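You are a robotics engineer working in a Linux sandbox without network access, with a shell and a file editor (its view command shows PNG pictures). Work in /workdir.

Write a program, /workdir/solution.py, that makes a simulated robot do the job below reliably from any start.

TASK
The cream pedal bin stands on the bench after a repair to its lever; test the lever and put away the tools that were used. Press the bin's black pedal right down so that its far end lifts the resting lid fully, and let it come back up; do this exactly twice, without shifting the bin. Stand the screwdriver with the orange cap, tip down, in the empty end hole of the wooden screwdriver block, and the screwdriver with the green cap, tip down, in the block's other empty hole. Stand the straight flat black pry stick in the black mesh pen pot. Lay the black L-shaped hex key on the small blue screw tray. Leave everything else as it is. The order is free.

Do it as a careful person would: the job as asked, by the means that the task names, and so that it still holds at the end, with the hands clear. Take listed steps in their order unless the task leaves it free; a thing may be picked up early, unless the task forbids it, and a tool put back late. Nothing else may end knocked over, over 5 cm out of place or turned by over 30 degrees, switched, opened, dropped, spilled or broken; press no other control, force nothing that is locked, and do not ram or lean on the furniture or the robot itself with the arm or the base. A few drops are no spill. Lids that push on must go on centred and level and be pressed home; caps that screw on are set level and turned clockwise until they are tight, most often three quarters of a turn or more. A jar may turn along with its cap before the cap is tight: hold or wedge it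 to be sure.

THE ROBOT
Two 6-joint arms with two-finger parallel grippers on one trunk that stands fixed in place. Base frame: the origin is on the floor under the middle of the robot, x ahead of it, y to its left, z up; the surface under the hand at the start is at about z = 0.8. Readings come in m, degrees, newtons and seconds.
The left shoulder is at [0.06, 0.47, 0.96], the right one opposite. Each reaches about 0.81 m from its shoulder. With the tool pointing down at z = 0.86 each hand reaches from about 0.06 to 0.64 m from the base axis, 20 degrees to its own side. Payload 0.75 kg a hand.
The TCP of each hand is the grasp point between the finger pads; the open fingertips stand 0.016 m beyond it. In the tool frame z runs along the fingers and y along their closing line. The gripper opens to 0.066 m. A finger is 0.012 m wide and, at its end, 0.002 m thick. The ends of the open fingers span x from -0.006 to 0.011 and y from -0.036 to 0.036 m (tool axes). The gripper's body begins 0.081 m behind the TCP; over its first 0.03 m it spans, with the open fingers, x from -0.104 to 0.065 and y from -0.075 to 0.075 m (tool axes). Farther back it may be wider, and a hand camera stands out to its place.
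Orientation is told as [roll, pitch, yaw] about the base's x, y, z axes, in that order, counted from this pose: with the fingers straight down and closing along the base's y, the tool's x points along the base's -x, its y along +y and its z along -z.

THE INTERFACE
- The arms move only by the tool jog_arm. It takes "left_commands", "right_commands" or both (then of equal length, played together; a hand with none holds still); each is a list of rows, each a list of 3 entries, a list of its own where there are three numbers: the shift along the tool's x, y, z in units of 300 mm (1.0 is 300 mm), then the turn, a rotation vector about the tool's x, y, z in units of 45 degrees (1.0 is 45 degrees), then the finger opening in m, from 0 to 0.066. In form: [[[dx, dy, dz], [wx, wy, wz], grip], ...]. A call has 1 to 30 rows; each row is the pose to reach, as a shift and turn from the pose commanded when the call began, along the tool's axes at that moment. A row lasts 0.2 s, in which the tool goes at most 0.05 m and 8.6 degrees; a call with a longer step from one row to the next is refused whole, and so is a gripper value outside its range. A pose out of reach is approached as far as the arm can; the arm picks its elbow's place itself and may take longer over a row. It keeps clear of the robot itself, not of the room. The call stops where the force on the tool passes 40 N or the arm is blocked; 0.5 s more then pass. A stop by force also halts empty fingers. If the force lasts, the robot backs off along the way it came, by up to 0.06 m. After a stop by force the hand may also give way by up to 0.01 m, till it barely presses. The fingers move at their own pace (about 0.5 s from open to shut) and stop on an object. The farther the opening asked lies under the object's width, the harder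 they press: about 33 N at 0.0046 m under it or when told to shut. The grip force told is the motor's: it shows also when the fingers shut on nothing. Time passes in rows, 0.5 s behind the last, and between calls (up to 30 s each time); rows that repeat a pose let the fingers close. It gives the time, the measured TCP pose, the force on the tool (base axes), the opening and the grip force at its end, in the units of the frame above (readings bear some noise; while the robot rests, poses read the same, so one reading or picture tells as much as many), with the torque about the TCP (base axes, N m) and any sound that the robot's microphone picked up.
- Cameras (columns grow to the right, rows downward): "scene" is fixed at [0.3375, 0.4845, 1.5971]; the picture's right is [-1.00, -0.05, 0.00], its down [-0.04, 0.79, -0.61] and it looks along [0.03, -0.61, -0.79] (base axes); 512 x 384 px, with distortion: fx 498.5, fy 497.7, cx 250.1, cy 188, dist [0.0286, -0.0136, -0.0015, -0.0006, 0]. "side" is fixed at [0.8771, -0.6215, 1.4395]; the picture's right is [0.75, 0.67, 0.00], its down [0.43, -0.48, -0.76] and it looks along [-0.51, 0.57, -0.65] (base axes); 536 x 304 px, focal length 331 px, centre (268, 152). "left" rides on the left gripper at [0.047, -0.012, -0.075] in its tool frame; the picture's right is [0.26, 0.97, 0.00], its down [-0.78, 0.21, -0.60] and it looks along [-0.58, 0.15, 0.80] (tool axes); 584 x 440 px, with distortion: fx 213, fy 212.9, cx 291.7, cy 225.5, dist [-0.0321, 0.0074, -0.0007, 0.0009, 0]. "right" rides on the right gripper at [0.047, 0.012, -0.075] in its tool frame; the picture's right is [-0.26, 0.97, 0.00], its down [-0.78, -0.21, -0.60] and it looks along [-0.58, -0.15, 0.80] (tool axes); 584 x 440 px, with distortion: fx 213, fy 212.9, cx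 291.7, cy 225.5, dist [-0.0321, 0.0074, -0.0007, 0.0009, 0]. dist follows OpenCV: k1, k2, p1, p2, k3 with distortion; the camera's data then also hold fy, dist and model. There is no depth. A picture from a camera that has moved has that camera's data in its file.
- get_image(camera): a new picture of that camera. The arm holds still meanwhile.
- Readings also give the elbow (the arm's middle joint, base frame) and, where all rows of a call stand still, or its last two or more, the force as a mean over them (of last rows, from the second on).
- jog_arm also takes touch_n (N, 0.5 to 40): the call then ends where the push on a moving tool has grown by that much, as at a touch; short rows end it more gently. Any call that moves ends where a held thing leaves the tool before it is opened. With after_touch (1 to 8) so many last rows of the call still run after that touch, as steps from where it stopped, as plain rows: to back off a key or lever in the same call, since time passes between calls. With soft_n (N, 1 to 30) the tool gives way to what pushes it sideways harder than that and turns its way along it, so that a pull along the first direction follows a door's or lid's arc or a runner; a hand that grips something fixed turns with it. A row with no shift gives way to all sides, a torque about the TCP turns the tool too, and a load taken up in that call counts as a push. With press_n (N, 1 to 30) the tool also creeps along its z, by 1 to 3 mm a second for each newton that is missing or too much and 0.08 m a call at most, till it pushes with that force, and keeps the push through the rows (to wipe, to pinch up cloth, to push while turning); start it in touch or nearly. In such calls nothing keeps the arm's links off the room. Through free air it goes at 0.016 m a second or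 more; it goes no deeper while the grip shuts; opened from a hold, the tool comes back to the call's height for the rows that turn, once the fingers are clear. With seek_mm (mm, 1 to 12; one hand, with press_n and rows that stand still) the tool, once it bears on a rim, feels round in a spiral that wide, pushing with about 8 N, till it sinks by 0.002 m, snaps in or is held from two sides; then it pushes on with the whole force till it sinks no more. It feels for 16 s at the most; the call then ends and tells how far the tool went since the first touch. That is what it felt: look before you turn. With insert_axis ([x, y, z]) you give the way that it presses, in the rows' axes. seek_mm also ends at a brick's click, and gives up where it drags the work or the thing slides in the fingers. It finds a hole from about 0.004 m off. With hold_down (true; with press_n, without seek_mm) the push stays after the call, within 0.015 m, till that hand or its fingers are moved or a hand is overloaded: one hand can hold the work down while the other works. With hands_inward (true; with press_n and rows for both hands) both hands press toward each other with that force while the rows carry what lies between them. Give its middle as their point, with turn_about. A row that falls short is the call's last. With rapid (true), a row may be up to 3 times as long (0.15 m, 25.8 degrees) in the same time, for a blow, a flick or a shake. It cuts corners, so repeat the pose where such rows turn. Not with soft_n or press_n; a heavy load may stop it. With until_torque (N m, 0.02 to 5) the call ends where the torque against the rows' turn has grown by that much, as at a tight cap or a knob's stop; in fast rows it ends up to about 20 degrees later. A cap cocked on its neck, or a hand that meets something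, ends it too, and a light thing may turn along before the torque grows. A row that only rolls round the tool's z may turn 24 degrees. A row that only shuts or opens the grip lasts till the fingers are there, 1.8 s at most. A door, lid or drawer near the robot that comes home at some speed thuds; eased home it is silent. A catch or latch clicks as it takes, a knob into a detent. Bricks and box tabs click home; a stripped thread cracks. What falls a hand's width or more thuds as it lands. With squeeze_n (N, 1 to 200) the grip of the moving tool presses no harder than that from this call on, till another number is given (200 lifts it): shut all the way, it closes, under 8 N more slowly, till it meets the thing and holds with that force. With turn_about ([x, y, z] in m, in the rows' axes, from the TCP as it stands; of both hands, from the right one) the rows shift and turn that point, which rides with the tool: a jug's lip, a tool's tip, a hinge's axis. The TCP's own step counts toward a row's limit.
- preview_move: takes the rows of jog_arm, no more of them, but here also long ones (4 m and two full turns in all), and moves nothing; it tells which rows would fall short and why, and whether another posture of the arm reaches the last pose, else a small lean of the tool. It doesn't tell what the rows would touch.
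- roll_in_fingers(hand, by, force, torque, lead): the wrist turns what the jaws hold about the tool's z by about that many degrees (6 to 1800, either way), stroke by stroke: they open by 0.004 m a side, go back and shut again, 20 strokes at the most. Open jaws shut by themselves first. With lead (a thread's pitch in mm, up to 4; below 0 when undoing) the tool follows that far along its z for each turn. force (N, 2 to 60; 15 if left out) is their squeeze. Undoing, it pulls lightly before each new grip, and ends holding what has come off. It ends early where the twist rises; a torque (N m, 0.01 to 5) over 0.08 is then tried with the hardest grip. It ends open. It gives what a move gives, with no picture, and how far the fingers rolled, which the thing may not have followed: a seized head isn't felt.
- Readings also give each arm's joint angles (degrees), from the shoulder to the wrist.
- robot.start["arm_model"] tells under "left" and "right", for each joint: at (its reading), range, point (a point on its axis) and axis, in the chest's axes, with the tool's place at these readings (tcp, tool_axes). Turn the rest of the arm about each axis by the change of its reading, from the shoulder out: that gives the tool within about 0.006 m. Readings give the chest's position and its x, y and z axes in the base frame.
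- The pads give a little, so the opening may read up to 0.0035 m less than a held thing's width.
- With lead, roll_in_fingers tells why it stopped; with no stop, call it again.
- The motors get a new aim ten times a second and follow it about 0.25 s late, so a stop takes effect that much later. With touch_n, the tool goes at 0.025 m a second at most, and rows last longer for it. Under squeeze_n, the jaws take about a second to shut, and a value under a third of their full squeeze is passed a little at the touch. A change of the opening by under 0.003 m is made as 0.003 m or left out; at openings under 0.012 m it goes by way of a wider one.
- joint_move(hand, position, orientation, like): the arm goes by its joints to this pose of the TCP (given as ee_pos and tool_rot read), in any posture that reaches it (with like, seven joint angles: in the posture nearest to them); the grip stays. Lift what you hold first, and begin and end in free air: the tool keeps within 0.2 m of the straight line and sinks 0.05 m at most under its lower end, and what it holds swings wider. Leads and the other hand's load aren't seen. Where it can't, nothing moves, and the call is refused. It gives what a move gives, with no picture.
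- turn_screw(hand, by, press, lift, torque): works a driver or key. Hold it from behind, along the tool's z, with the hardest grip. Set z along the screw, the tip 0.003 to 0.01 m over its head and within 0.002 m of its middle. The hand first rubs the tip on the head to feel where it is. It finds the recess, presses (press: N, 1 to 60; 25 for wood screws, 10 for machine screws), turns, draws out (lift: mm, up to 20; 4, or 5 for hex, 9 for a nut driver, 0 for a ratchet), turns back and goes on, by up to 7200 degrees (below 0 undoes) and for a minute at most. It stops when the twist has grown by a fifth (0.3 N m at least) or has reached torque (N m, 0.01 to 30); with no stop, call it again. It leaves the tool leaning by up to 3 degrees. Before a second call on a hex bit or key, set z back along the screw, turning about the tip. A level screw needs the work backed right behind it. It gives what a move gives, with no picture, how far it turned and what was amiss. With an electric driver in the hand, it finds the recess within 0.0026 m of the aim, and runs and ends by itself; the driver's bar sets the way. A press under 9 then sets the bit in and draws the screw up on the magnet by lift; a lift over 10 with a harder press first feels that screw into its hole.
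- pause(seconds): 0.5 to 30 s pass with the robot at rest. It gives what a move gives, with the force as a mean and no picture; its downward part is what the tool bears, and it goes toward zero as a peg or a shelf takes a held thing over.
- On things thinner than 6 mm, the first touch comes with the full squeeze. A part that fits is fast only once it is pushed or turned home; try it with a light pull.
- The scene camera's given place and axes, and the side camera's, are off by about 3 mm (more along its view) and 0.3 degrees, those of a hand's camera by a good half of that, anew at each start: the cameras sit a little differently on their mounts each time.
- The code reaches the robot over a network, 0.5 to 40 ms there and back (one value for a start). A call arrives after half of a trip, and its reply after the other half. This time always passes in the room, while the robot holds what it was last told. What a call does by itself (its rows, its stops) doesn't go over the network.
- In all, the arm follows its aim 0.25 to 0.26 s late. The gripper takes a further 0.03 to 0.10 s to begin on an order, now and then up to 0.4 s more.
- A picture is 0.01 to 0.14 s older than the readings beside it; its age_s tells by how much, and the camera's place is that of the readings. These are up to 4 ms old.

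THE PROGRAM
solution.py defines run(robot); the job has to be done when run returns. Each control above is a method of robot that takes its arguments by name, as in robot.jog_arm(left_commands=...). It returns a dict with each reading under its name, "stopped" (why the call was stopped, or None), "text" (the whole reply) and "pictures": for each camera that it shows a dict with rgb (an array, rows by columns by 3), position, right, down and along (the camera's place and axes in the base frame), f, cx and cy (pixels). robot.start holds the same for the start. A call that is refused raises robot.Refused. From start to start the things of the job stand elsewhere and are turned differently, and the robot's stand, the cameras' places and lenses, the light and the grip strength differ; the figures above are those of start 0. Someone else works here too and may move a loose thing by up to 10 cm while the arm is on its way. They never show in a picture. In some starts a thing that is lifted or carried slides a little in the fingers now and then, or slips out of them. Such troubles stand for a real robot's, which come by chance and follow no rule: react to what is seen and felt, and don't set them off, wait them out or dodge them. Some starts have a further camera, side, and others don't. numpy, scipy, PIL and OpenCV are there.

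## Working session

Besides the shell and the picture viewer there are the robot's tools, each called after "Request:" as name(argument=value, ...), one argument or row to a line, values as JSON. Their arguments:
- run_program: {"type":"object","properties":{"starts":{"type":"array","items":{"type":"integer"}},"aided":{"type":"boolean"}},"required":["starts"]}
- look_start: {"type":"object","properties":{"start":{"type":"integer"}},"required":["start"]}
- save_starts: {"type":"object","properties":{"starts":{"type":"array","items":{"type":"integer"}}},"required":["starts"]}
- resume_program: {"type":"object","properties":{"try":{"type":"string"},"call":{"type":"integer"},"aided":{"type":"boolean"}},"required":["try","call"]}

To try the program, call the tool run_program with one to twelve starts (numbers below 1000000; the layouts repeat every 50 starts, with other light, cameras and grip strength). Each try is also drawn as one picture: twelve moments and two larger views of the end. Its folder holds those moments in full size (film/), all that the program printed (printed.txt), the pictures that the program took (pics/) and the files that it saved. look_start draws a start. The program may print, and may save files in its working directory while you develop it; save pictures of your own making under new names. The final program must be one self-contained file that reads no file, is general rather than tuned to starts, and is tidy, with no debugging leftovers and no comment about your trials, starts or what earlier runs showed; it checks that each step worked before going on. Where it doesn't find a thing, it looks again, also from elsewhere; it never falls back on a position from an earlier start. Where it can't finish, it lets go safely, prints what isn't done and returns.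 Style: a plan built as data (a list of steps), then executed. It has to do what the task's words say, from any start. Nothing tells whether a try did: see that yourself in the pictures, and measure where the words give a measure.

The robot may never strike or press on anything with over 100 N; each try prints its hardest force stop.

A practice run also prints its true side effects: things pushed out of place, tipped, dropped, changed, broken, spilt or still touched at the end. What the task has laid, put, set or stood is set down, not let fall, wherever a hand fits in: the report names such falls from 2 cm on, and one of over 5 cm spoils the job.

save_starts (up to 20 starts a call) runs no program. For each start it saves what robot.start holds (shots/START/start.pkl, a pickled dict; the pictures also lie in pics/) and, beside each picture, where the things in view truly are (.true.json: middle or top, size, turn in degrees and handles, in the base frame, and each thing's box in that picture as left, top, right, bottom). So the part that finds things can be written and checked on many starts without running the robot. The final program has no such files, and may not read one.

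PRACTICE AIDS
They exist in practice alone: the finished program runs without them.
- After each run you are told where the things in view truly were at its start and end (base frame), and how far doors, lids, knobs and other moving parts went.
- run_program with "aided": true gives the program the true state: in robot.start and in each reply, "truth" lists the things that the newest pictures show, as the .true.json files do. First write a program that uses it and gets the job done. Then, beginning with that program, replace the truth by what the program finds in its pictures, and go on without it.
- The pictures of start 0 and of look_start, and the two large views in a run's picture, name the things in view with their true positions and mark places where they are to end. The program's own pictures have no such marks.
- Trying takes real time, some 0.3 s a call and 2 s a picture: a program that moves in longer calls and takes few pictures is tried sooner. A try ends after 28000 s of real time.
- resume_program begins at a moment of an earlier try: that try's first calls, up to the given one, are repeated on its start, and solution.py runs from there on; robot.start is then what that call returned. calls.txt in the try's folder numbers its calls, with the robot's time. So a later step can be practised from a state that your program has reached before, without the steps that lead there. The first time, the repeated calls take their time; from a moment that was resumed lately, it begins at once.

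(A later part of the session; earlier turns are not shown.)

Request:
run_program(
  starts=[151,152,153,154,155,157],
)

```text
start 151: the program ran to its end; ended at 476 s after 351 calls; force stops 0; side effects: none; picture: runs/018_start151/film.png
truly, at the start (base frame, m): star driver middle [0.403, 0.02, 0.807], turned -90.0 degrees; orange driver's hole top [0.61, -0.046, 0.805], turned -90.0 degrees; five point driver middle [0.422, -0.1, 0.807], turned -90.0 degrees; green driver's hole top [0.61, -0.082, 0.805], turned -90.0 degrees; nylon pry stick middle [0.325, 0.123, 0.802], turned -122.0 degrees; pen pot middle [0.455, 0.106, 0.849], turned 155.0 degrees; hex key middle [0.511, -0.15, 0.802], turned 8.0 degrees; screw tray middle [0.396, -0.309, 0.804], turned -18.0 degrees; pedal middle [0.569, 0.129, 0.839], turned to -0.0 degrees (shut 0.0, open 6.0); battery link middle [0.436, -0.297, 0.804], turned -10.0 degrees; flat driver middle [0.611, -0.154, 0.872], turned -90.0 degrees; cross driver middle [0.611, -0.118, 0.872], turned -90.0 degrees; driver block middle [0.61, -0.1, 0.821], turned -90.0 degrees
truly, at the end (base frame, m): star driver middle [0.609, -0.045, 0.872], turned 99.0 degrees; orange driver's hole top [0.611, -0.043, 0.805], turned -89.0 degrees; five point driver middle [0.61, -0.08, 0.872], turned 94.0 degrees; green driver's hole top [0.611, -0.079, 0.805], turned -89.0 degrees; nylon pry stick middle [0.457, 0.099, 0.862], turned -82.0 degrees; pen pot middle [0.455, 0.106, 0.849], turned 155.0 degrees; hex key middle [0.378, -0.346, 0.805], turned 143.0 degrees; screw tray middle [0.393, -0.312, 0.804], turned -18.0 degrees; pedal middle [0.569, 0.129, 0.839], turned to -0.0 degrees (shut 0.0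, open 6.0); battery link middle [0.433, -0.3, 0.804], turned -10.0 degrees
truly, parts that move: pedal turns from 0 (shut) to 6 (open) degrees: -0 at the start, -0 to 6.5 on the way, -0 at the end; pedal bin lid turns from 0 (shut) to 94 (open) degrees: -0 at the start, -0 to 30.6 on the way, -0 at the end; glue drying box lid turns from 0 (shut) to 100 (open) degrees: -0 at the start, -0 to -0 on the way, -0 at the end; laptop lid turns from 0 (shut) to 125 (open) degrees: -0 at the start, -0 to -0 on the way, -0 at the end
   STOP stopped in row 3 (right hand): it sank and bears again, or is held from two sides; the commanded pose is now the measured one
   STOP stopped in row 3 (right hand): it sank and bears again, or is held from two sides; the commanded pose is now the measured one

start 152: the program ran to its end; ended at 462 s after 365 calls; force stops 0; side effects: none; picture: runs/018_start152/film.png
truly, at the start (base frame, m): star driver middle [0.303, -0.03, 0.807], turned -90.0 degrees; orange driver's hole top [0.51, -0.096, 0.805], turned -90.0 degrees; five point driver middle [0.323, -0.15, 0.807], turned -90.0 degrees; green driver's hole top [0.51, -0.132, 0.805], turned -90.0 degrees; nylon pry stick middle [0.354, 0.054, 0.802], turned 146.0 degrees; pen pot middle [0.263, 0.235, 0.849], turned -164.0 degrees; hex key middle [0.276, -0.271, 0.802], turned -4.0 degrees; screw tray middle [0.39, -0.469, 0.804], turned -106.0 degrees; pedal middle [0.469, 0.079, 0.839], turned to -0.0 degrees (shut 0.0, open 6.0); flat driver middle [0.511, -0.204, 0.872], turned -90.0 degrees; cross driver middle [0.511, -0.168, 0.872], turned -90.0 degrees; pedal bin lid middle [0.609, 0.13, 1.163], turned to -0.0 degrees (shut 0.0, open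 94.0); driver block middle [0.51, -0.15, 0.821], turned -90.0 degrees; pedal bin middle [0.61, 0.13, 0.972], turned -70.0 degrees
truly, at the end (base frame, m): star driver middle [0.509, -0.1, 0.872], turned 109.0 degrees; orange driver's hole top [0.508, -0.098, 0.805], turned -89.0 degrees; five point driver middle [0.513, -0.136, 0.872], turned 81.0 degrees; green driver's hole top [0.509, -0.134, 0.805], turned -89.0 degrees; nylon pry stick middle [0.266, 0.227, 0.863], turned -90.0 degrees; pen pot middle [0.263, 0.235, 0.849], turned -164.0 degrees; hex key middle [0.377, -0.466, 0.805], turned -126.0 degrees; screw tray middle [0.386, -0.467, 0.804], turned -106.0 degrees; pedal middle [0.47, 0.078, 0.839], turned to -0.0 degrees (shut 0.0, open 6.0); battery link middle [0.401, -0.507, 0.804], turned -97.0 degrees; fault note middle [0.4, 0.4, 0.8], turned -90.0 degrees; index card middle [0.54, 0.415, 0.801], turned 0.0 degrees; flat driver middle [0.512, -0.206, 0.872], turned -89.0 degrees; laptop middle [0.613, -0.45, 0.813], turned -90.0 degrees; cross driver middle [0.511, -0.17, 0.872], turned -89.0 degrees
truly, parts that move: pedal turns from 0 (shut) to 6 (open) degrees: -0 at the start, -0 to 6.5 on the way, -0 at the end; pedal bin lid turns from 0 (shut) to 94 (open) degrees: -0 at the start, -0 to 17.3 on the way, -0 at the end; laptop lid turns from 0 (shut) to 125 (open) degrees: -0 at the start, -0 to -0 on the way, -0 at the end
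   STOP stopped in row 3 (right hand): it sank and bears again, or is held from two sides; the commanded pose is now the measured one

start 153: the program ran to its end; ended at 425 s after 358 calls; force stops 0; side effects: none; picture: runs/018_start153/film.png
truly, at the start (base frame, m): star driver middle [0.353, 0.07, 0.807], turned -90.0 degrees; orange driver's hole top [0.56, 0.004, 0.805], turned -90.0 degrees; five point driver middle [0.373, -0.05, 0.807], turned -90.0 degrees; green driver's hole top [0.56, -0.032, 0.805], turned -90.0 degrees; nylon pry stick middle [0.353, 0.221, 0.802], turned -25.0 degrees; pen pot middle [0.367, 0.347, 0.849], turned -177.0 degrees; hex key middle [0.451, -0.157, 0.802], turned -129.0 degrees; screw tray middle [0.417, -0.312, 0.804], turned 129.0 degrees; pedal middle [0.519, 0.179, 0.839], turned to -0.0 degrees (shut 0.0, open 6.0); cross driver middle [0.561, -0.068, 0.872], turned -90.0 degrees; flat driver middle [0.561, -0.104, 0.872], turned -90.0 degrees; pedal bin lid middle [0.659, 0.23, 1.163], turned to -0.0 degrees (shut 0.0, open 94.0); battery link middle [0.377, -0.301, 0.804], turned 137.0 degrees; driver block middle [0.56, -0.05, 0.821], turned -90.0 degrees; pedal bin middle [0.66, 0.23, 0.972], turned -70.0 degrees
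truly, at the end (base frame, m): star driver middle [0.559, 0.005, 0.872], turned 73.0 degrees; orange driver's hole top [0.561, 0.004, 0.805], turned -90.0 degrees; five point driver middle [0.561, -0.031, 0.872], turned 96.0 degrees; green driver's hole top [0.561, -0.032, 0.805], turned -90.0 degrees; nylon pry stick middle [0.369, 0.352, 0.863], turned 55.0 degrees; pen pot middle [0.366, 0.345, 0.849], turned -177.0 degrees; hex key middle [0.424, -0.3, 0.805], turned 109.0 degrees; screw tray middle [0.417, -0.311, 0.804], turned 129.0 degrees; pedal middle [0.519, 0.178, 0.839], turned to -0.0 degrees (shut 0.0, open 6.0); fault note middle [0.45, 0.5, 0.8], turned -90.0 degrees; battery link middle [0.377, -0.3, 0.804], turned 137.0 degrees
truly, parts that move: pedal turns from 0 (shut) to 6 (open) degrees: -0 at the start, -0 to 6.5 on the way, -0 at the end; pedal bin lid turns from 0 (shut) to 94 (open) degrees: -0 at the start, -0 to 20.3 on the way, -0 at the end; laptop lid turns from 0 (shut) to 125 (open) degrees: -0 at the start, -0 to -0 on the way, -0 at the end

start 154: the program ran to its end; ended at 876 s after 586 calls; force stops 0; side effects: none; picture: runs/018_start154/film.png
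truly, at the start (base frame, m): star driver middle [0.303, 0.02, 0.807], turned -90.0 degrees; orange driver's hole top [0.51, -0.046, 0.805], turned -90.0 degrees; five point driver middle [0.323, -0.1, 0.807], turned -90.0 degrees; green driver's hole top [0.51, -0.082, 0.805], turned -90.0 degrees; nylon pry stick middle [0.246, -0.025, 0.802], turned -17.0 degrees; pen pot middle [0.278, 0.238, 0.849], turned -59.0 degrees; hex key middle [0.25, -0.215, 0.802], turned -97.0 degrees; screw tray middle [0.372, -0.211, 0.804], turned -84.0 degrees; pedal middle [0.469, 0.129, 0.839], turned to -0.0 degrees (shut 0.0, open 6.0); laptop middle [0.613, -0.4, 0.813], turned -90.0 degrees; pedal bin lid middle [0.609, 0.18, 1.163], turned to -0.0 degrees (shut 0.0, open 94.0); left-channel speaker middle [0.634, -0.453, 0.825], turned -59.0 degrees; battery link middle [0.4, -0.242, 0.804], turned -76.0 degrees; laptop lid middle [0.611, -0.4, 0.802], turned to -0.0 degrees (shut 0.0, open 125.0); cross driver middle [0.511, -0.118, 0.872], turned -90.0 degrees; flat driver middle [0.511, -0.154, 0.872], turned -90.0 degrees
truly, at the end (base frame, m): star driver middle [0.501, -0.044, 0.872], turned 156.0 degrees; orange driver's hole top [0.504, -0.044, 0.805], turned -87.0 degrees; five point driver middle [0.502, -0.079, 0.872], turned 85.0 degrees; green driver's hole top [0.506, -0.08, 0.805], turned -87.0 degrees; nylon pry stick middle [0.274, 0.232, 0.863], turned -125.0 degrees; pen pot middle [0.278, 0.238, 0.849], turned -59.0 degrees; hex key middle [0.36, -0.214, 0.805], turned -103.0 degrees; screw tray middle [0.368, -0.211, 0.804], turned -84.0 degrees; pedal middle [0.469, 0.128, 0.839], turned to -0.0 degrees (shut 0.0, open 6.0); fault note middle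 [0.4, 0.45, 0.8], turned -90.0 degrees; battery link middle [0.395, -0.242, 0.804], turned -75.0 degrees; index card middle [0.54, 0.465, 0.801], turned 0.0 degrees; laptop middle [0.613, -0.4, 0.813], turned -90.0 degrees; flat driver middle [0.512, -0.152, 0.872], turned -87.0 degrees
truly, parts that move: pedal turns from 0 (shut) to 6 (open) degrees: -0 at the start, -0 to 6.5 on the way, -0 at the end; pedal bin lid turns from 0 (shut) to 94 (open) degrees: -0 at the start, -0 to 8.8 on the way, -0 at the end; laptop lid turns from 0 (shut) to 125 (open) degrees: -0 at the start, -0 to -0 on the way, -0 at the end
   STOP stopped in row 3 (left hand): it sank and bears again, or is held from two sides; the commanded pose is now the measured one
   STOP stopped in row 3 (left hand): it sank and bears again, or is held from two sides; the commanded pose is now the measured one
Trouble while trying to stand the orange screwdriver in the end hole: the left arm fell short.
   STOP stopped in row 3 (left hand): it sank and bears again, or is held from two sides; the commanded pose is now the measured one
   STOP stopped in row 3 (left hand): it sank and bears again, or is held from two sides; the commanded pose is now the measured one
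   STOP stopped in row 3 (left hand): it sank and bears again, or is held from two sides; the commanded pose is now the measured one

start 155: the program ran to its end; ended at 475 s after 370 calls; force stops 0; side effects: none; picture: runs/018_start155/film.png
truly, at the start (base frame, m): star driver middle [0.353, 0.02, 0.807], turned -90.0 degrees; orange driver's hole top [0.56, -0.046, 0.805], turned -90.0 degrees; five point driver middle [0.372, -0.1, 0.807], turned -90.0 degrees; green driver's hole top [0.56, -0.082, 0.805], turned -90.0 degrees; nylon pry stick middle [0.355, 0.13, 0.802], turned 46.0 degrees; pen pot middle [0.331, 0.248, 0.849], turned 164.0 degrees; hex key middle [0.262, -0.2, 0.802], turned -92.0 degrees; screw tray middle [0.39, -0.405, 0.804], turned 59.0 degrees; pedal middle [0.519, 0.129, 0.839], turned to -0.0 degrees (shut 0.0, open 6.0); cross driver middle [0.561, -0.118, 0.872], turned -90.0 degrees; flat driver middle [0.561, -0.154, 0.872], turned -90.0 degrees; pedal bin lid middle [0.659, 0.18, 1.163], turned to -0.0 degrees (shut 0.0, open 94.0); battery link middle [0.387, -0.364, 0.804], turned 67.0 degrees; driver block middle [0.56, -0.1, 0.821], turned -90.0 degrees; pedal bin middle [0.66, 0.18, 0.972], turned -70.0 degrees
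truly, at the end (base frame, m): star driver middle [0.557, -0.045, 0.872], turned 95.0 degrees; orange driver's hole top [0.559, -0.046, 0.805], turned -90.0 degrees; five point driver middle [0.557, -0.084, 0.872], turned 84.0 degrees; green driver's hole top [0.559, -0.082, 0.805], turned -90.0 degrees; nylon pry stick middle [0.333, 0.239, 0.863], turned 64.0 degrees; pen pot middle [0.331, 0.248, 0.849], turned 164.0 degrees; hex key middle [0.422, -0.427, 0.805], turned -140.0 degrees; screw tray middle [0.389, -0.403, 0.804], turned 59.0 degrees; pedal middle [0.519, 0.128, 0.839], turned to -0.0 degrees (shut 0.0, open 6.0); battery link middle [0.386, -0.362, 0.804], turned 67.0 degrees
truly, parts that move: pedal turns from 0 (shut) to 6 (open) degrees: -0 at the start, -0 to 6.5 on the way, -0 at the end; pedal bin lid turns from 0 (shut) to 94 (open) degrees: -0 at the start, -0 to 31.1 on the way, -0 at the end; laptop lid turns from 0 (shut) to 125 (open) degrees: -0 at the start, -0 to -0 on the way, -0 at the end; glue drying box lid turns from 0 (shut) to 100 (open) degrees: -0 at the start, -0 to -0 on the way, -0 at the end

start 157: the program ran to its end; ended at 484 s after 377 calls; force stops 0; side effects: none; picture: runs/018_start157/film.png
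truly, at the start (base frame, m): star driver middle [0.302, -0.03, 0.807], turned -90.0 degrees; orange driver's hole top [0.51, -0.096, 0.805], turned -90.0 degrees; five point driver middle [0.322, -0.15, 0.807], turned -90.0 degrees; green driver's hole top [0.51, -0.132, 0.805], turned -90.0 degrees; nylon pry stick middle [0.276, 0.092, 0.802], turned -170.0 degrees; pen pot middle [0.328, 0.304, 0.849], turned 123.0 degrees; hex key middle [0.244, -0.229, 0.802], turned 75.0 degrees; screw tray middle [0.415, -0.445, 0.804], turned 99.0 degrees; pedal middle [0.469, 0.079, 0.839], turned to -0.0 degrees (shut 0.0, open 6.0); cross driver middle [0.511, -0.168, 0.872], turned -90.0 degrees; flat driver middle [0.511, -0.204, 0.872], turned -90.0 degrees; driver block middle [0.51, -0.15, 0.821], turned -90.0 degrees; pedal bin lid middle [0.609, 0.13, 1.163], turned to -0.0 degrees (shut 0.0, open 94.0); battery link middle [0.386, -0.415, 0.804], turned 107.0 degrees; pedal bin middle [0.61, 0.13, 0.972], turned -70.0 degrees
truly, at the end (base frame, m): star driver middle [0.506, -0.1, 0.872], turned 91.0 degrees; orange driver's hole top [0.509, -0.098, 0.805], turned -89.0 degrees; five point driver middle [0.508, -0.132, 0.872], turned 90.0 degrees; green driver's hole top [0.509, -0.134, 0.805], turned -89.0 degrees; nylon pry stick middle [0.323, 0.298, 0.863], turned 72.0 degrees; pen pot middle [0.328, 0.304, 0.849], turned 123.0 degrees; hex key middle [0.426, -0.439, 0.805], turned 79.0 degrees; screw tray middle [0.414, -0.445, 0.804], turned 99.0 degrees; pedal middle [0.469, 0.078, 0.839], turned to -0.0 degrees (shut 0.0, open 6.0); battery link middle [0.385, -0.415, 0.804], turned 107.0 degrees; fault note middle [0.4, 0.4, 0.8], turned -90.0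 degrees; index card middle [0.54, 0.415, 0.801], turned 0.0 degrees; flat driver middle [0.512, -0.205, 0.872], turned -90.0 degrees; laptop middle [0.613, -0.45, 0.813], turned -90.0 degrees; cross driver middle [0.511, -0.169, 0.872], turned -89.0 degrees
truly, parts that move: pedal turns from 0 (shut) to 6 (open) degrees: -0 at the start, -0 to 6.5 on the way, -0 at the end; pedal bin lid turns from 0 (shut) to 94 (open) degrees: -0 at the start, -0 to 2.9 on the way, -0 at the end; laptop lid turns from 0 (shut) to 125 (open) degrees: -0 at the start, -0 to -0 on the way, -0 at the end; glue drying box lid turns from 0 (shut) to 100 (open) degrees: -0 at the start, -0 to -0 on the way, -0 at the end
   STOP stopped in row 3 (right hand): it sank and bears again, or is held from two sides; the commanded pose is now the measured one
```

```bash
cd /workdir/runs; ls 018_start157 018_start157/pics | head -70; grep -n -E "get_image" 018_start157/calls.txt | head -24; sed -n 1,60p 018_start157/debug.txt | cut -c1-150
```

```text
018_start157:
calls.txt
debug.txt
film
film.png
log.pkl
pics
printed.txt
solution.py

018_start157/pics:
000_left.json
000_left.png
000_right.json
000_right.png
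000_scene.json
000_scene.png
000_side.json
000_side.png
004_right.json
004_right.png
006_right.json
006_right.png
009_right.json
009_right.png
013_left.json
013_left.png
015_left.json
015_left.png
017_left.json
017_left.png
021_left.json
021_left.png
028_left.json
028_left.png
029_scene.json
029_scene.png
030_side.json
030_side.png
055_scene.json
055_scene.png
056_side.json
056_side.png
062_left.json
062_left.png
066_left.json
066_left.png
073_left.json
073_left.png
074_scene.json
074_scene.png
075_side.json
075_side.png
101_scene.json
101_scene.png
102_side.json
102_side.png
108_left.json
108_left.png
115_right.json
115_right.png
117_right.json
117_right.png
136_right.json
136_right.png
139_right.json
139_right.png
141_right.json
141_right.png
143_right.json
3:3 10.0 s get_image
5:5 12.6 s get_image
7:7 15.6 s get_image
10:10 21.5 s get_image
12:12 23.9 s get_image
14:14 26.4 s get_image
17:17 34.8 s get_image
23:23 42.4 s get_image
24:24 42.6 s get_image
25:25 42.6 s get_image
47:47 57.9 s get_image
48:48 58.0 s get_image
53:53 71.5 s get_image
56:56 76.3 s get_image
62:62 84.0 s get_image
63:63 84.2 s get_image
64:64 84.2 s get_image
87:87 100.3 s get_image
88:88 100.3 s get_image
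93:93 114.1 s get_image
98:98 127.5 s get_image
100:100 129.8 s get_image
117:117 145.5 s get_image
119:119 150.1 s get_image
   [0] left ?scre-0.00 ?bloc-0.00 ?oran+1.00 ?gree+1.00 ?pen +0.73 ?bin+1.00 ?pry +1.00 ?hex -0.00
   [0] right oran 0.7/1.0/0 gree 1.0/1.0/0 pry  0.5/0.8/0 ?scre-0.00 ?bloc+0.97 ?pen -0.73 ?hex +1.00
== look over the bench
   [3] right bloc 0.9/1.0/1 blue 0.9/1.0/3 yell 0.9/1.0/2 oran 0.8/0.9/0 gree 1.0/1.0/0 pry  0.5/0.8/0 hex  0.9/1.0/0 ?scre-0.00 ?pen -0.73
   [5] right bloc 0.9/0.9/0 blue 0.9/1.0/1 yell 0.9/1.0/0 bin 0.5/1.0/2 ?scre+0.83 ?pen -0.73
   [7] right scre 1.0/1.0/2 bloc 0.7/1.0/2 ?pen -0.73
   [10] left oran 0.7/1.0/0 gree 0.5/1.0/0 pen  0.7/1.0/0 bin 0.5/1.0/0 pry  0.8/0.9/0 ?pen +0.82
   [12] left bloc 0.9/1.0/2 blue 0.8/1.0/2 yell 0.4/1.0/0 pen  0.4/1.0/0 bin 0.6/1.0/0 ?pen +0.82
   [14] left bloc 0.4/1.0/0 pen  0.6/1.0/2 bin 0.3/0.9/0 pry  0.3/0.6/0!! ?pen +0.93
== press the pedal the first time
   press cost 1.01 left [ 0.5   0.   -0.87] [0.87 0.   0.5 ] [-0.006  0.     0.044]
   [17] left bloc 0.2/1.0/0 oran 0.5/0.9/0 bin 0.4/0.9/0 pry  1.0/0.9/0
      settle [ 2.6  3.2 -5.5] [-0.27 -0.5   0.08 -0.22 -0.07  0.02]
      settle [-1.7  0.5  0.1] [-0.13 -0.06 -0.75 -0.42  0.4   0.4 ]
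   [23] left bloc 0.5/1.0/2 bin 0.2/0.9/0
      low [ 0.1 -0.  -3.5] trail -0.5 [ 0.8 -2.8  5.4]
      low [ 0.2 -0.  -5.8] trail 0.2 [ 1.  -2.5  5.8]
      low [  0.2   0.6 -10. ] trail -1.0 [ 1.3 -3.3  6.2]
      low [ -0.    1.2 -12.7] trail -0.7 [ 1.3 -3.7  5.6]
      low [  0.2   0.8 -15.8] trail -0.8 [ 1.5 -4.6  5.5]
      low [  0.3   0.9 -16.4] trail 1.6 [ 2.8 -6.9  9.3]
      low [  0.5   0.8 -16.5] trail 4.5 [ 0.7 -7.  12.4]
      low [  0.5   0.8 -17.8] trail 6.2 [ 1.2 -8.6 13.7]
      low [  0.6   1.  -18.7] trail 8.3 [-0.1 -3.7 14.6]
      low [  0.5   0.8 -20.5] trail 9.5 [-1.1 -5.8 15.3]
      low [  0.5   0.8 -22.3] trail 10.7 [ 1.1 -5.9 15.3]
      low [  0.5   0.6 -23.4] trail 12.6 [-0.6 -3.6 15.6]
      low [  0.3   0.8 -25.1] trail 13.9 [ 0.1 -4.4 15.9]
      low [  0.4   0.9 -26.9] trail 15.1 [-1.6 -2.6 17.2]
      low [  0.6   1.  -30.3] trail 14.7 [-0.8 -2.3 16.4]
      low [  0.8   0.7 -34.2] trail 13.8 [ 0.1 -2.5 14.6]
      low [  0.7   0.9 -39.1] trail 11.9 [-2.9  3.7 12.4]
      low [  1.2   0.8 -44.5] trail 9.5 [-0.5  0.6 10.5]
      low [  1.4   0.8 -45.5] trail 11.5 [-2.5  0.9 13.8]
      low [  1.6   0.8 -45.6] trail 14.4 [ 1.5 -6.  17.6]
      low [  1.6   0.8 -45.6] trail 17.4 [ 2.2 -7.  20.4]
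   [53] left bloc 0.4/1.0/0 blue 0.2/1.0/0 bin 0.3/0.9/0
== press the pedal the second time
   press cost 1.01 left [ 0.5   0.   -0.87] [0.87 0.   0.5 ] [-0.006  0.     0.044]
   [56] left bloc 0.2/1.0/0 oran 0.6/0.9/0 gree 0.2/1.0/0 bin 0.4/0.9/0 pry  1.0/0.9/0
      settle [ 0.2  1.8 -4.8] [-0.23 -0.07 -0.52 -0.1   0.21 -0.06]
      settle [ 0.9 -1.   1. ] [-0.23 -0.21 -0.11 -0.13  0.09 -0.01]
   [62] left bloc 0.5/1.0/0 bin 0.2/1.0/0
      low [ 0.4  0.  -3. ] trail 0.0 [-0.6 -0.6  5.6]
      low [ 1.  -0.4 -5.6] trail 0.4 [ 1.1 -2.7  5.4]
      low [ 0.6  0.2 -8.1] trail 0.9 [ 1.3 -2.1  5.6]
      low [  1.    0.  -12.1] trail -0.1 [ 0.2 -1.4  4.2]
      low [  1.1  -0.1 -15. ] trail -0.0 [ 1.4 -1.8  5.4]
      low [  1.5  -0.1 -15.6] trail 2.4 [ 3.8 -8.7 10.3]
      low [  1.5  -0.3 -16.2] trail 4.8 [  4.6 -11.9  12.2]
      low [  1.6  -0.5 -17.5] trail 6.5 [  2.7 -11.4  13.1]
      low [  1.6  -0.2 -18.4] trail 8.6 [ 1.3 -7.4 14.3]
      low [  1.6  -0.2 -18.7] trail 11.3 [-0.1 -5.2 15.1]
      low [  1.5  -0.3 -20.6] trail 12.4 [ 1.3 -6.4 14.9]
      low [  1.6  -0.3 -21.4] trail 14.6 [-1.2 -3.6 16.4]
      low [  1.4  -0.5 -23.2] trail 15.8 [-0.1 -3.9 15.2]
      low [  1.6  -0.1 -25.9] trail 16.1 [-1.1 -2.7 16.3]
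      low [  1.5  -0.2 -28.4] trail 16.6 [ 0.3 -4.8 15.6]
      low [  1.5  -0.1 -31.1] trail 16.9 [ 1.1 -4.8 14.6]
      low [  1.6  -0.2 -34.8] trail 16.2 [ 1.4 -4.3 14.7]
```

View /workdir/runs/018_start157/film.png

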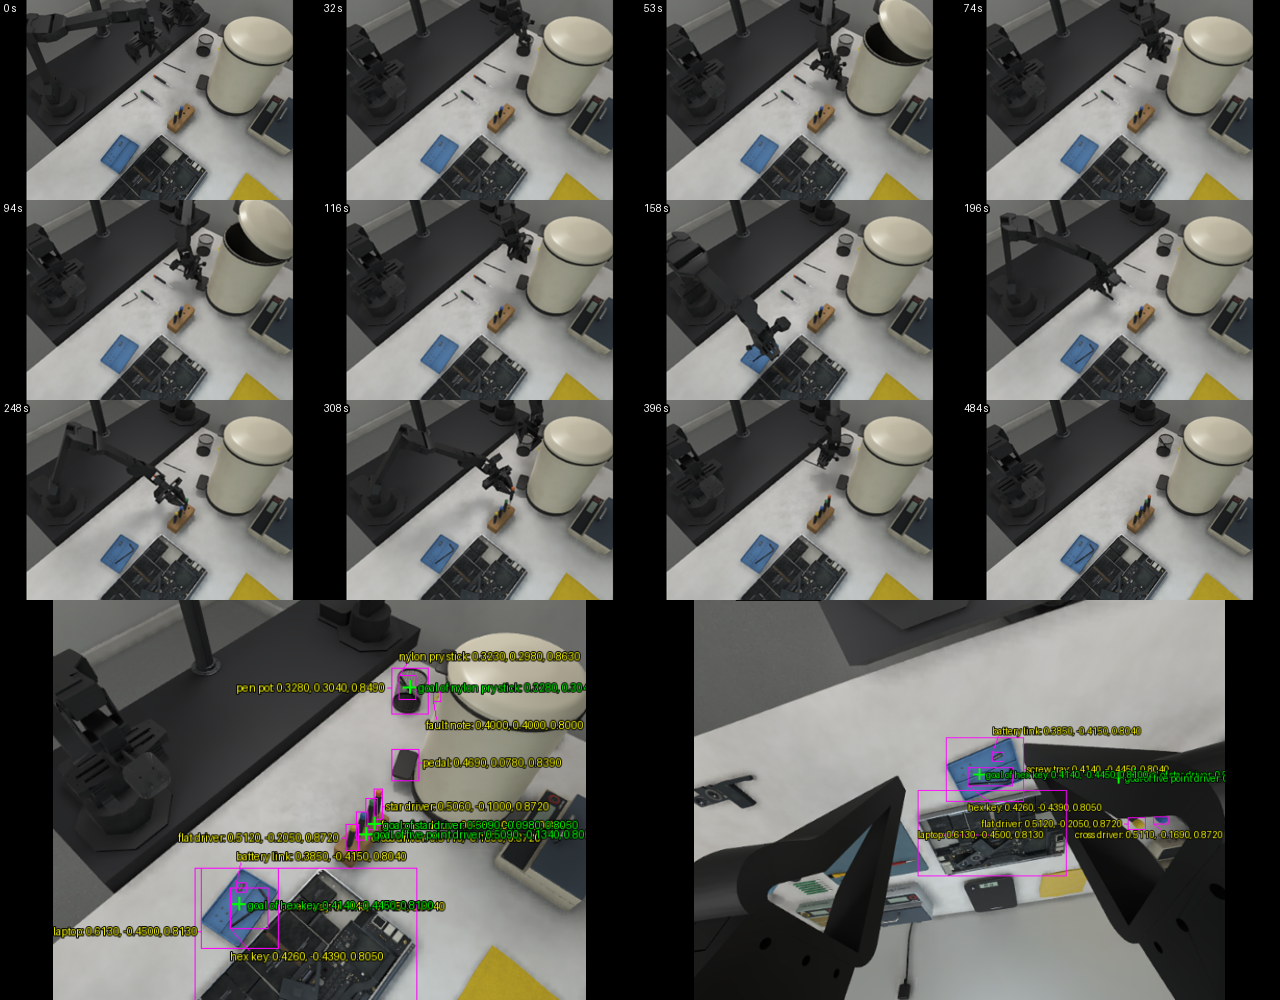

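```bash
cd /workdir/dev; cat > bottom.py <<'EOF'
import sys,glob,cv2,numpy as np
rows=[]
for run in sys.argv[1:]:
    ims=[]
    for cam in ('scene','side'):
        fs=sorted(glob.glob(f'/workdir/runs/{run}/pics/*_{cam}.png'))[1:]
        for f in fs[1::2][:2]:
            im=cv2.resize(cv2.imread(f),(300,200)); cv2.putText(im,run[-3:]+' '+f.split('/')[-1][:-4],(3,14),0,0.45,(0,0,255),1); ims.append(im)
    ims+= [np.zeros((200,300,3),np.uint8)]*(4-len(ims)); rows.append(np.hstack(ims))
cv2.imwrite('s0.png',np.vstack(rows))
EOF
python bottom.py 018_start151 018_start152 018_start153 018_start154 018_start155 018_start157; grep -n -A200 "stand the green" ../runs/018_start154/debug.txt | grep -v -E "      (low|settle)" | cut -c1-170 | head -120
```

```text
109:== stand the green screwdriver in the inner hole
110-   grasp cost 0.80 right [ 0.31 -0.   -0.95] [-0.95 -0.   -0.31] [0.043 0.    0.011]
111-   [149] right scre 0.8/1.0/0 bloc 0.9/1.0/0 blue 1.0/1.0/0 yell 1.0/1.0/0 oran 0.1/1.0/0 gree 0.9/1.0/0 pry  0.2/1.0/0 hex  0.6/1.0/1
112-   [151] right scre 0.7/1.0/0 bloc 1.0/1.0/0 blue 0.8/1.0/0 yell 0.8/1.0/0 oran 0.1/1.0/0 gree 0.8/1.0/0 pry  0.3/1.0/0 hex  0.1/0.8/0
123-   grip 0.0127 height 0.3
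124-   [168] right scre 0.5/1.0/1 bloc 0.1/1.0/0 blue 0.3/1.0/0 yell 0.6/1.0/0 gree 0.7/1.0/0 pry  0.3/1.0/0
125-   spot cost 0.33
126-   [171] right scre 0.3/1.0/0 bloc 0.3/1.0/0 blue 0.3/1.0/0 yell 0.8/1.0/0 gree 0.7/1.0/0 bin 0.3/1.0/0 pry  0.5/1.0/0
127-   [173] right blue 0.2/1.0/0 yell 0.4/1.0/0 gree 0.6/1.0/0
128-   doubt 1.7 True True
129-   [176] left scre 0.7/0.8/0 bloc 0.8/1.0/3 oran 0.9/0.9/1 gree 0.5/1.0/1 pry  0.8/1.0/0
130-   doubt 1.3 True True
131-   [178] left scre 0.2/0.9/0 bloc 0.8/1.0/1 blue 0.3/0.9/0 oran 0.1/0.7/0 gree 0.5/1.0/0 bin 0.3/1.0/0 pry  0.2/1.0/0
132-   doubt 1.0 True True
139-   [193] right blue 0.3/1.0/1 yell 0.4/1.0/0 gree 0.7/1.0/0
140-   miss [ -1.1   0.3 -47. ]
159-   [213] right blue 0.7/1.0/1 yell 0.4/1.0/0 gree 0.7/1.0/0
160-   rest [-0.4 -0.2 -0.7] first 1.1
161-   [217] right bloc 0.5/1.0/0 blue 0.7/1.0/0 yell 0.4/1.0/0 gree 0.9/1.0/8
162-   after True [-0.019  -0.0078  0.1325] [ 0.    0.07 -1.  ]
163-== stand the orange screwdriver in the end hole
164-   grasp cost 1.79 left [ 0.09 -0.   -1.  ] [1.   0.   0.09] [0.025 0.    0.009]
165-   [223] left scre 0.2/1.0/0 oran 0.9/0.9/0 pry  0.8/1.0/0
166-   [225] left oran 0.8/1.0/0 pry  0.7/1.0/0
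176-   grip 0.0127 height 0.3
177-   [241] left oran 0.6/1.0/1 pry  0.4/0.9/0
178-   spot cost 0.47
179-   [244] left oran 0.5/0.9/4
180-   [246] left oran 0.4/0.9/1
181-   [248] left oran 0.4/0.9/0
182-   [250] left blue 0.5/1.0/0 yell 0.5/1.0/0 oran 0.5/1.0/1 gree 0.6/1.0/3
183-   doubt 5.0 True False
184-   [252] right scre 0.3/1.0/0 bloc 0.8/1.0/1 blue 0.8/1.0/0 yell 0.8/1.0/0 oran 0.7/1.0/3 gree 0.8/1.0/0 bin 0.2/1.0/1 pry  0.5/1.0/0 hex  0.5/1.0/1
185-   doubt 0.9 True True
189-   [260] left blue 0.5/1.0/0 yell 0.5/1.0/0 oran 0.5/1.0/0 gree 0.6/1.0/0
190-   miss [  2.1  -1.2 -51.6]
193-   [265] left blue 0.5/1.0/0 yell 0.5/0.9/0 oran 0.5/1.0/0 gree 0.6/0.9/0
194-   miss [  1.4   0.2 -49. ]
200-   [276] left blue 0.5/1.0/0 yell 0.5/1.0/0 oran 0.5/1.0/0 gree 0.6/1.0/0
201-   miss [ -0.2  -0.2 -47.5]
208-   STOP stopped in row 3 (left hand): it sank and bears again, or is held from two sides; the commanded pose is now the measured one
209-   STOP stopped in row 3 (left hand): it sank and bears again, or is held from two sides; the commanded pose is now the measured one
210-   [286] left blue 0.6/1.0/1 yell 0.7/1.0/4 oran 0.5/0.9/4 gree 0.4/1.0/0!! gree 0.4/1.0/0
211-   rest [-2.6  1.7 -8.1] first 38.5
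212-   spot cost 0.47
213-   [289] left oran 0.5/0.9/1
214-   [291] left oran 0.5/1.0/0
215-   [293] left oran 0.4/0.9/0
216-   [295] left blue 0.4/1.0/0 yell 0.4/1.0/3 oran 0.5/1.0/1 gree 0.5/1.0/0
217-   doubt 4.7 True False
218-   [297] right scre 0.3/1.0/0 bloc 0.7/1.0/5 blue 0.8/1.0/4 yell 0.8/1.0/12 oran 0.6/1.0/2 gree 0.8/1.0/1 bin 0.2/1.0/1 pry  0.4/1.0/0 hex  0.5/1.0/1
219-   doubt 0.9 True True
223-   [305] left blue 0.4/1.0/3 yell 0.4/0.9/3 oran 0.6/1.0/0 gree 0.5/1.0/0
224-   miss [  2.   -0.5 -48.3]
230-   [316] left blue 0.4/1.0/0 yell 0.4/0.9/3 oran 0.5/0.9/1 gree 0.5/1.0/0
231-   miss [ -0.9   1.  -47.8]
233-   [319] left blue 0.4/1.0/3 yell 0.4/1.0/2 oran 0.5/1.0/0 gree 0.5/1.0/0
234-   miss [  3.7  -1.7 -47.8]
241-   [332] left blue 0.4/1.0/0 yell 0.4/1.0/2 oran 0.6/1.0/0 gree 0.4/1.0/0
242-   miss [ -0.8   2.  -49.5]
248-   [341] left blue 0.5/1.0/0 yell 0.4/1.0/2 oran 0.5/0.9/4 gree 0.5/1.0/1
249-   rest [ -2.8   5.4 -38.4] first 38.3
250-   spot cost 0.51
251-Trouble while trying to stand the orange screwdriver in the end hole: the left arm fell short.
252-== stand the pry stick in the pen pot
271-   grasp cost 0.83 left [ 0. -0. -1.] [1. 0. 0.] [0.043 0.    0.014]
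272-   [371] left scre 0.1/1.0/0 oran 0.5/0.9/3 pry  0.8/1.0/0 ?oran+0.83
273-   [373] left oran 0.3/0.7/3 pry  0.8/1.0/0 ?oran+0.83
286-   grip 0.0048 height -0.5
287-   [393] left oran 0.2/0.7/0 pry  0.2/1.0/0 ?oran+0.83
288-   spot cost 0.46
289-   [398] left scre 0.5/1.0/0 oran 0.9/0.8/9 pen  0.3/1.0/0 hex  1.0/1.0/2 ?oran+1.00
290-   [400] left scre 1.0/1.0/0 bloc 0.2/0.5/0!! oran 0.3/1.0/0 bin 0.2/1.0/0 hex  1.0/1.0/1
291-   doubt 9.9 False True
292-   [403] right pen  0.5/1.0/0 pry  0.5/0.9/1
293-   doubt 2.2 True True
296-   [410] left scre 1.0/1.0/0 bloc 0.2/0.6/0!! oran 0.5/1.0/0 bin 0.2/1.0/0 hex  1.0/1.0/1
297-   miss [  -1.3    0.1 -123.3]
```

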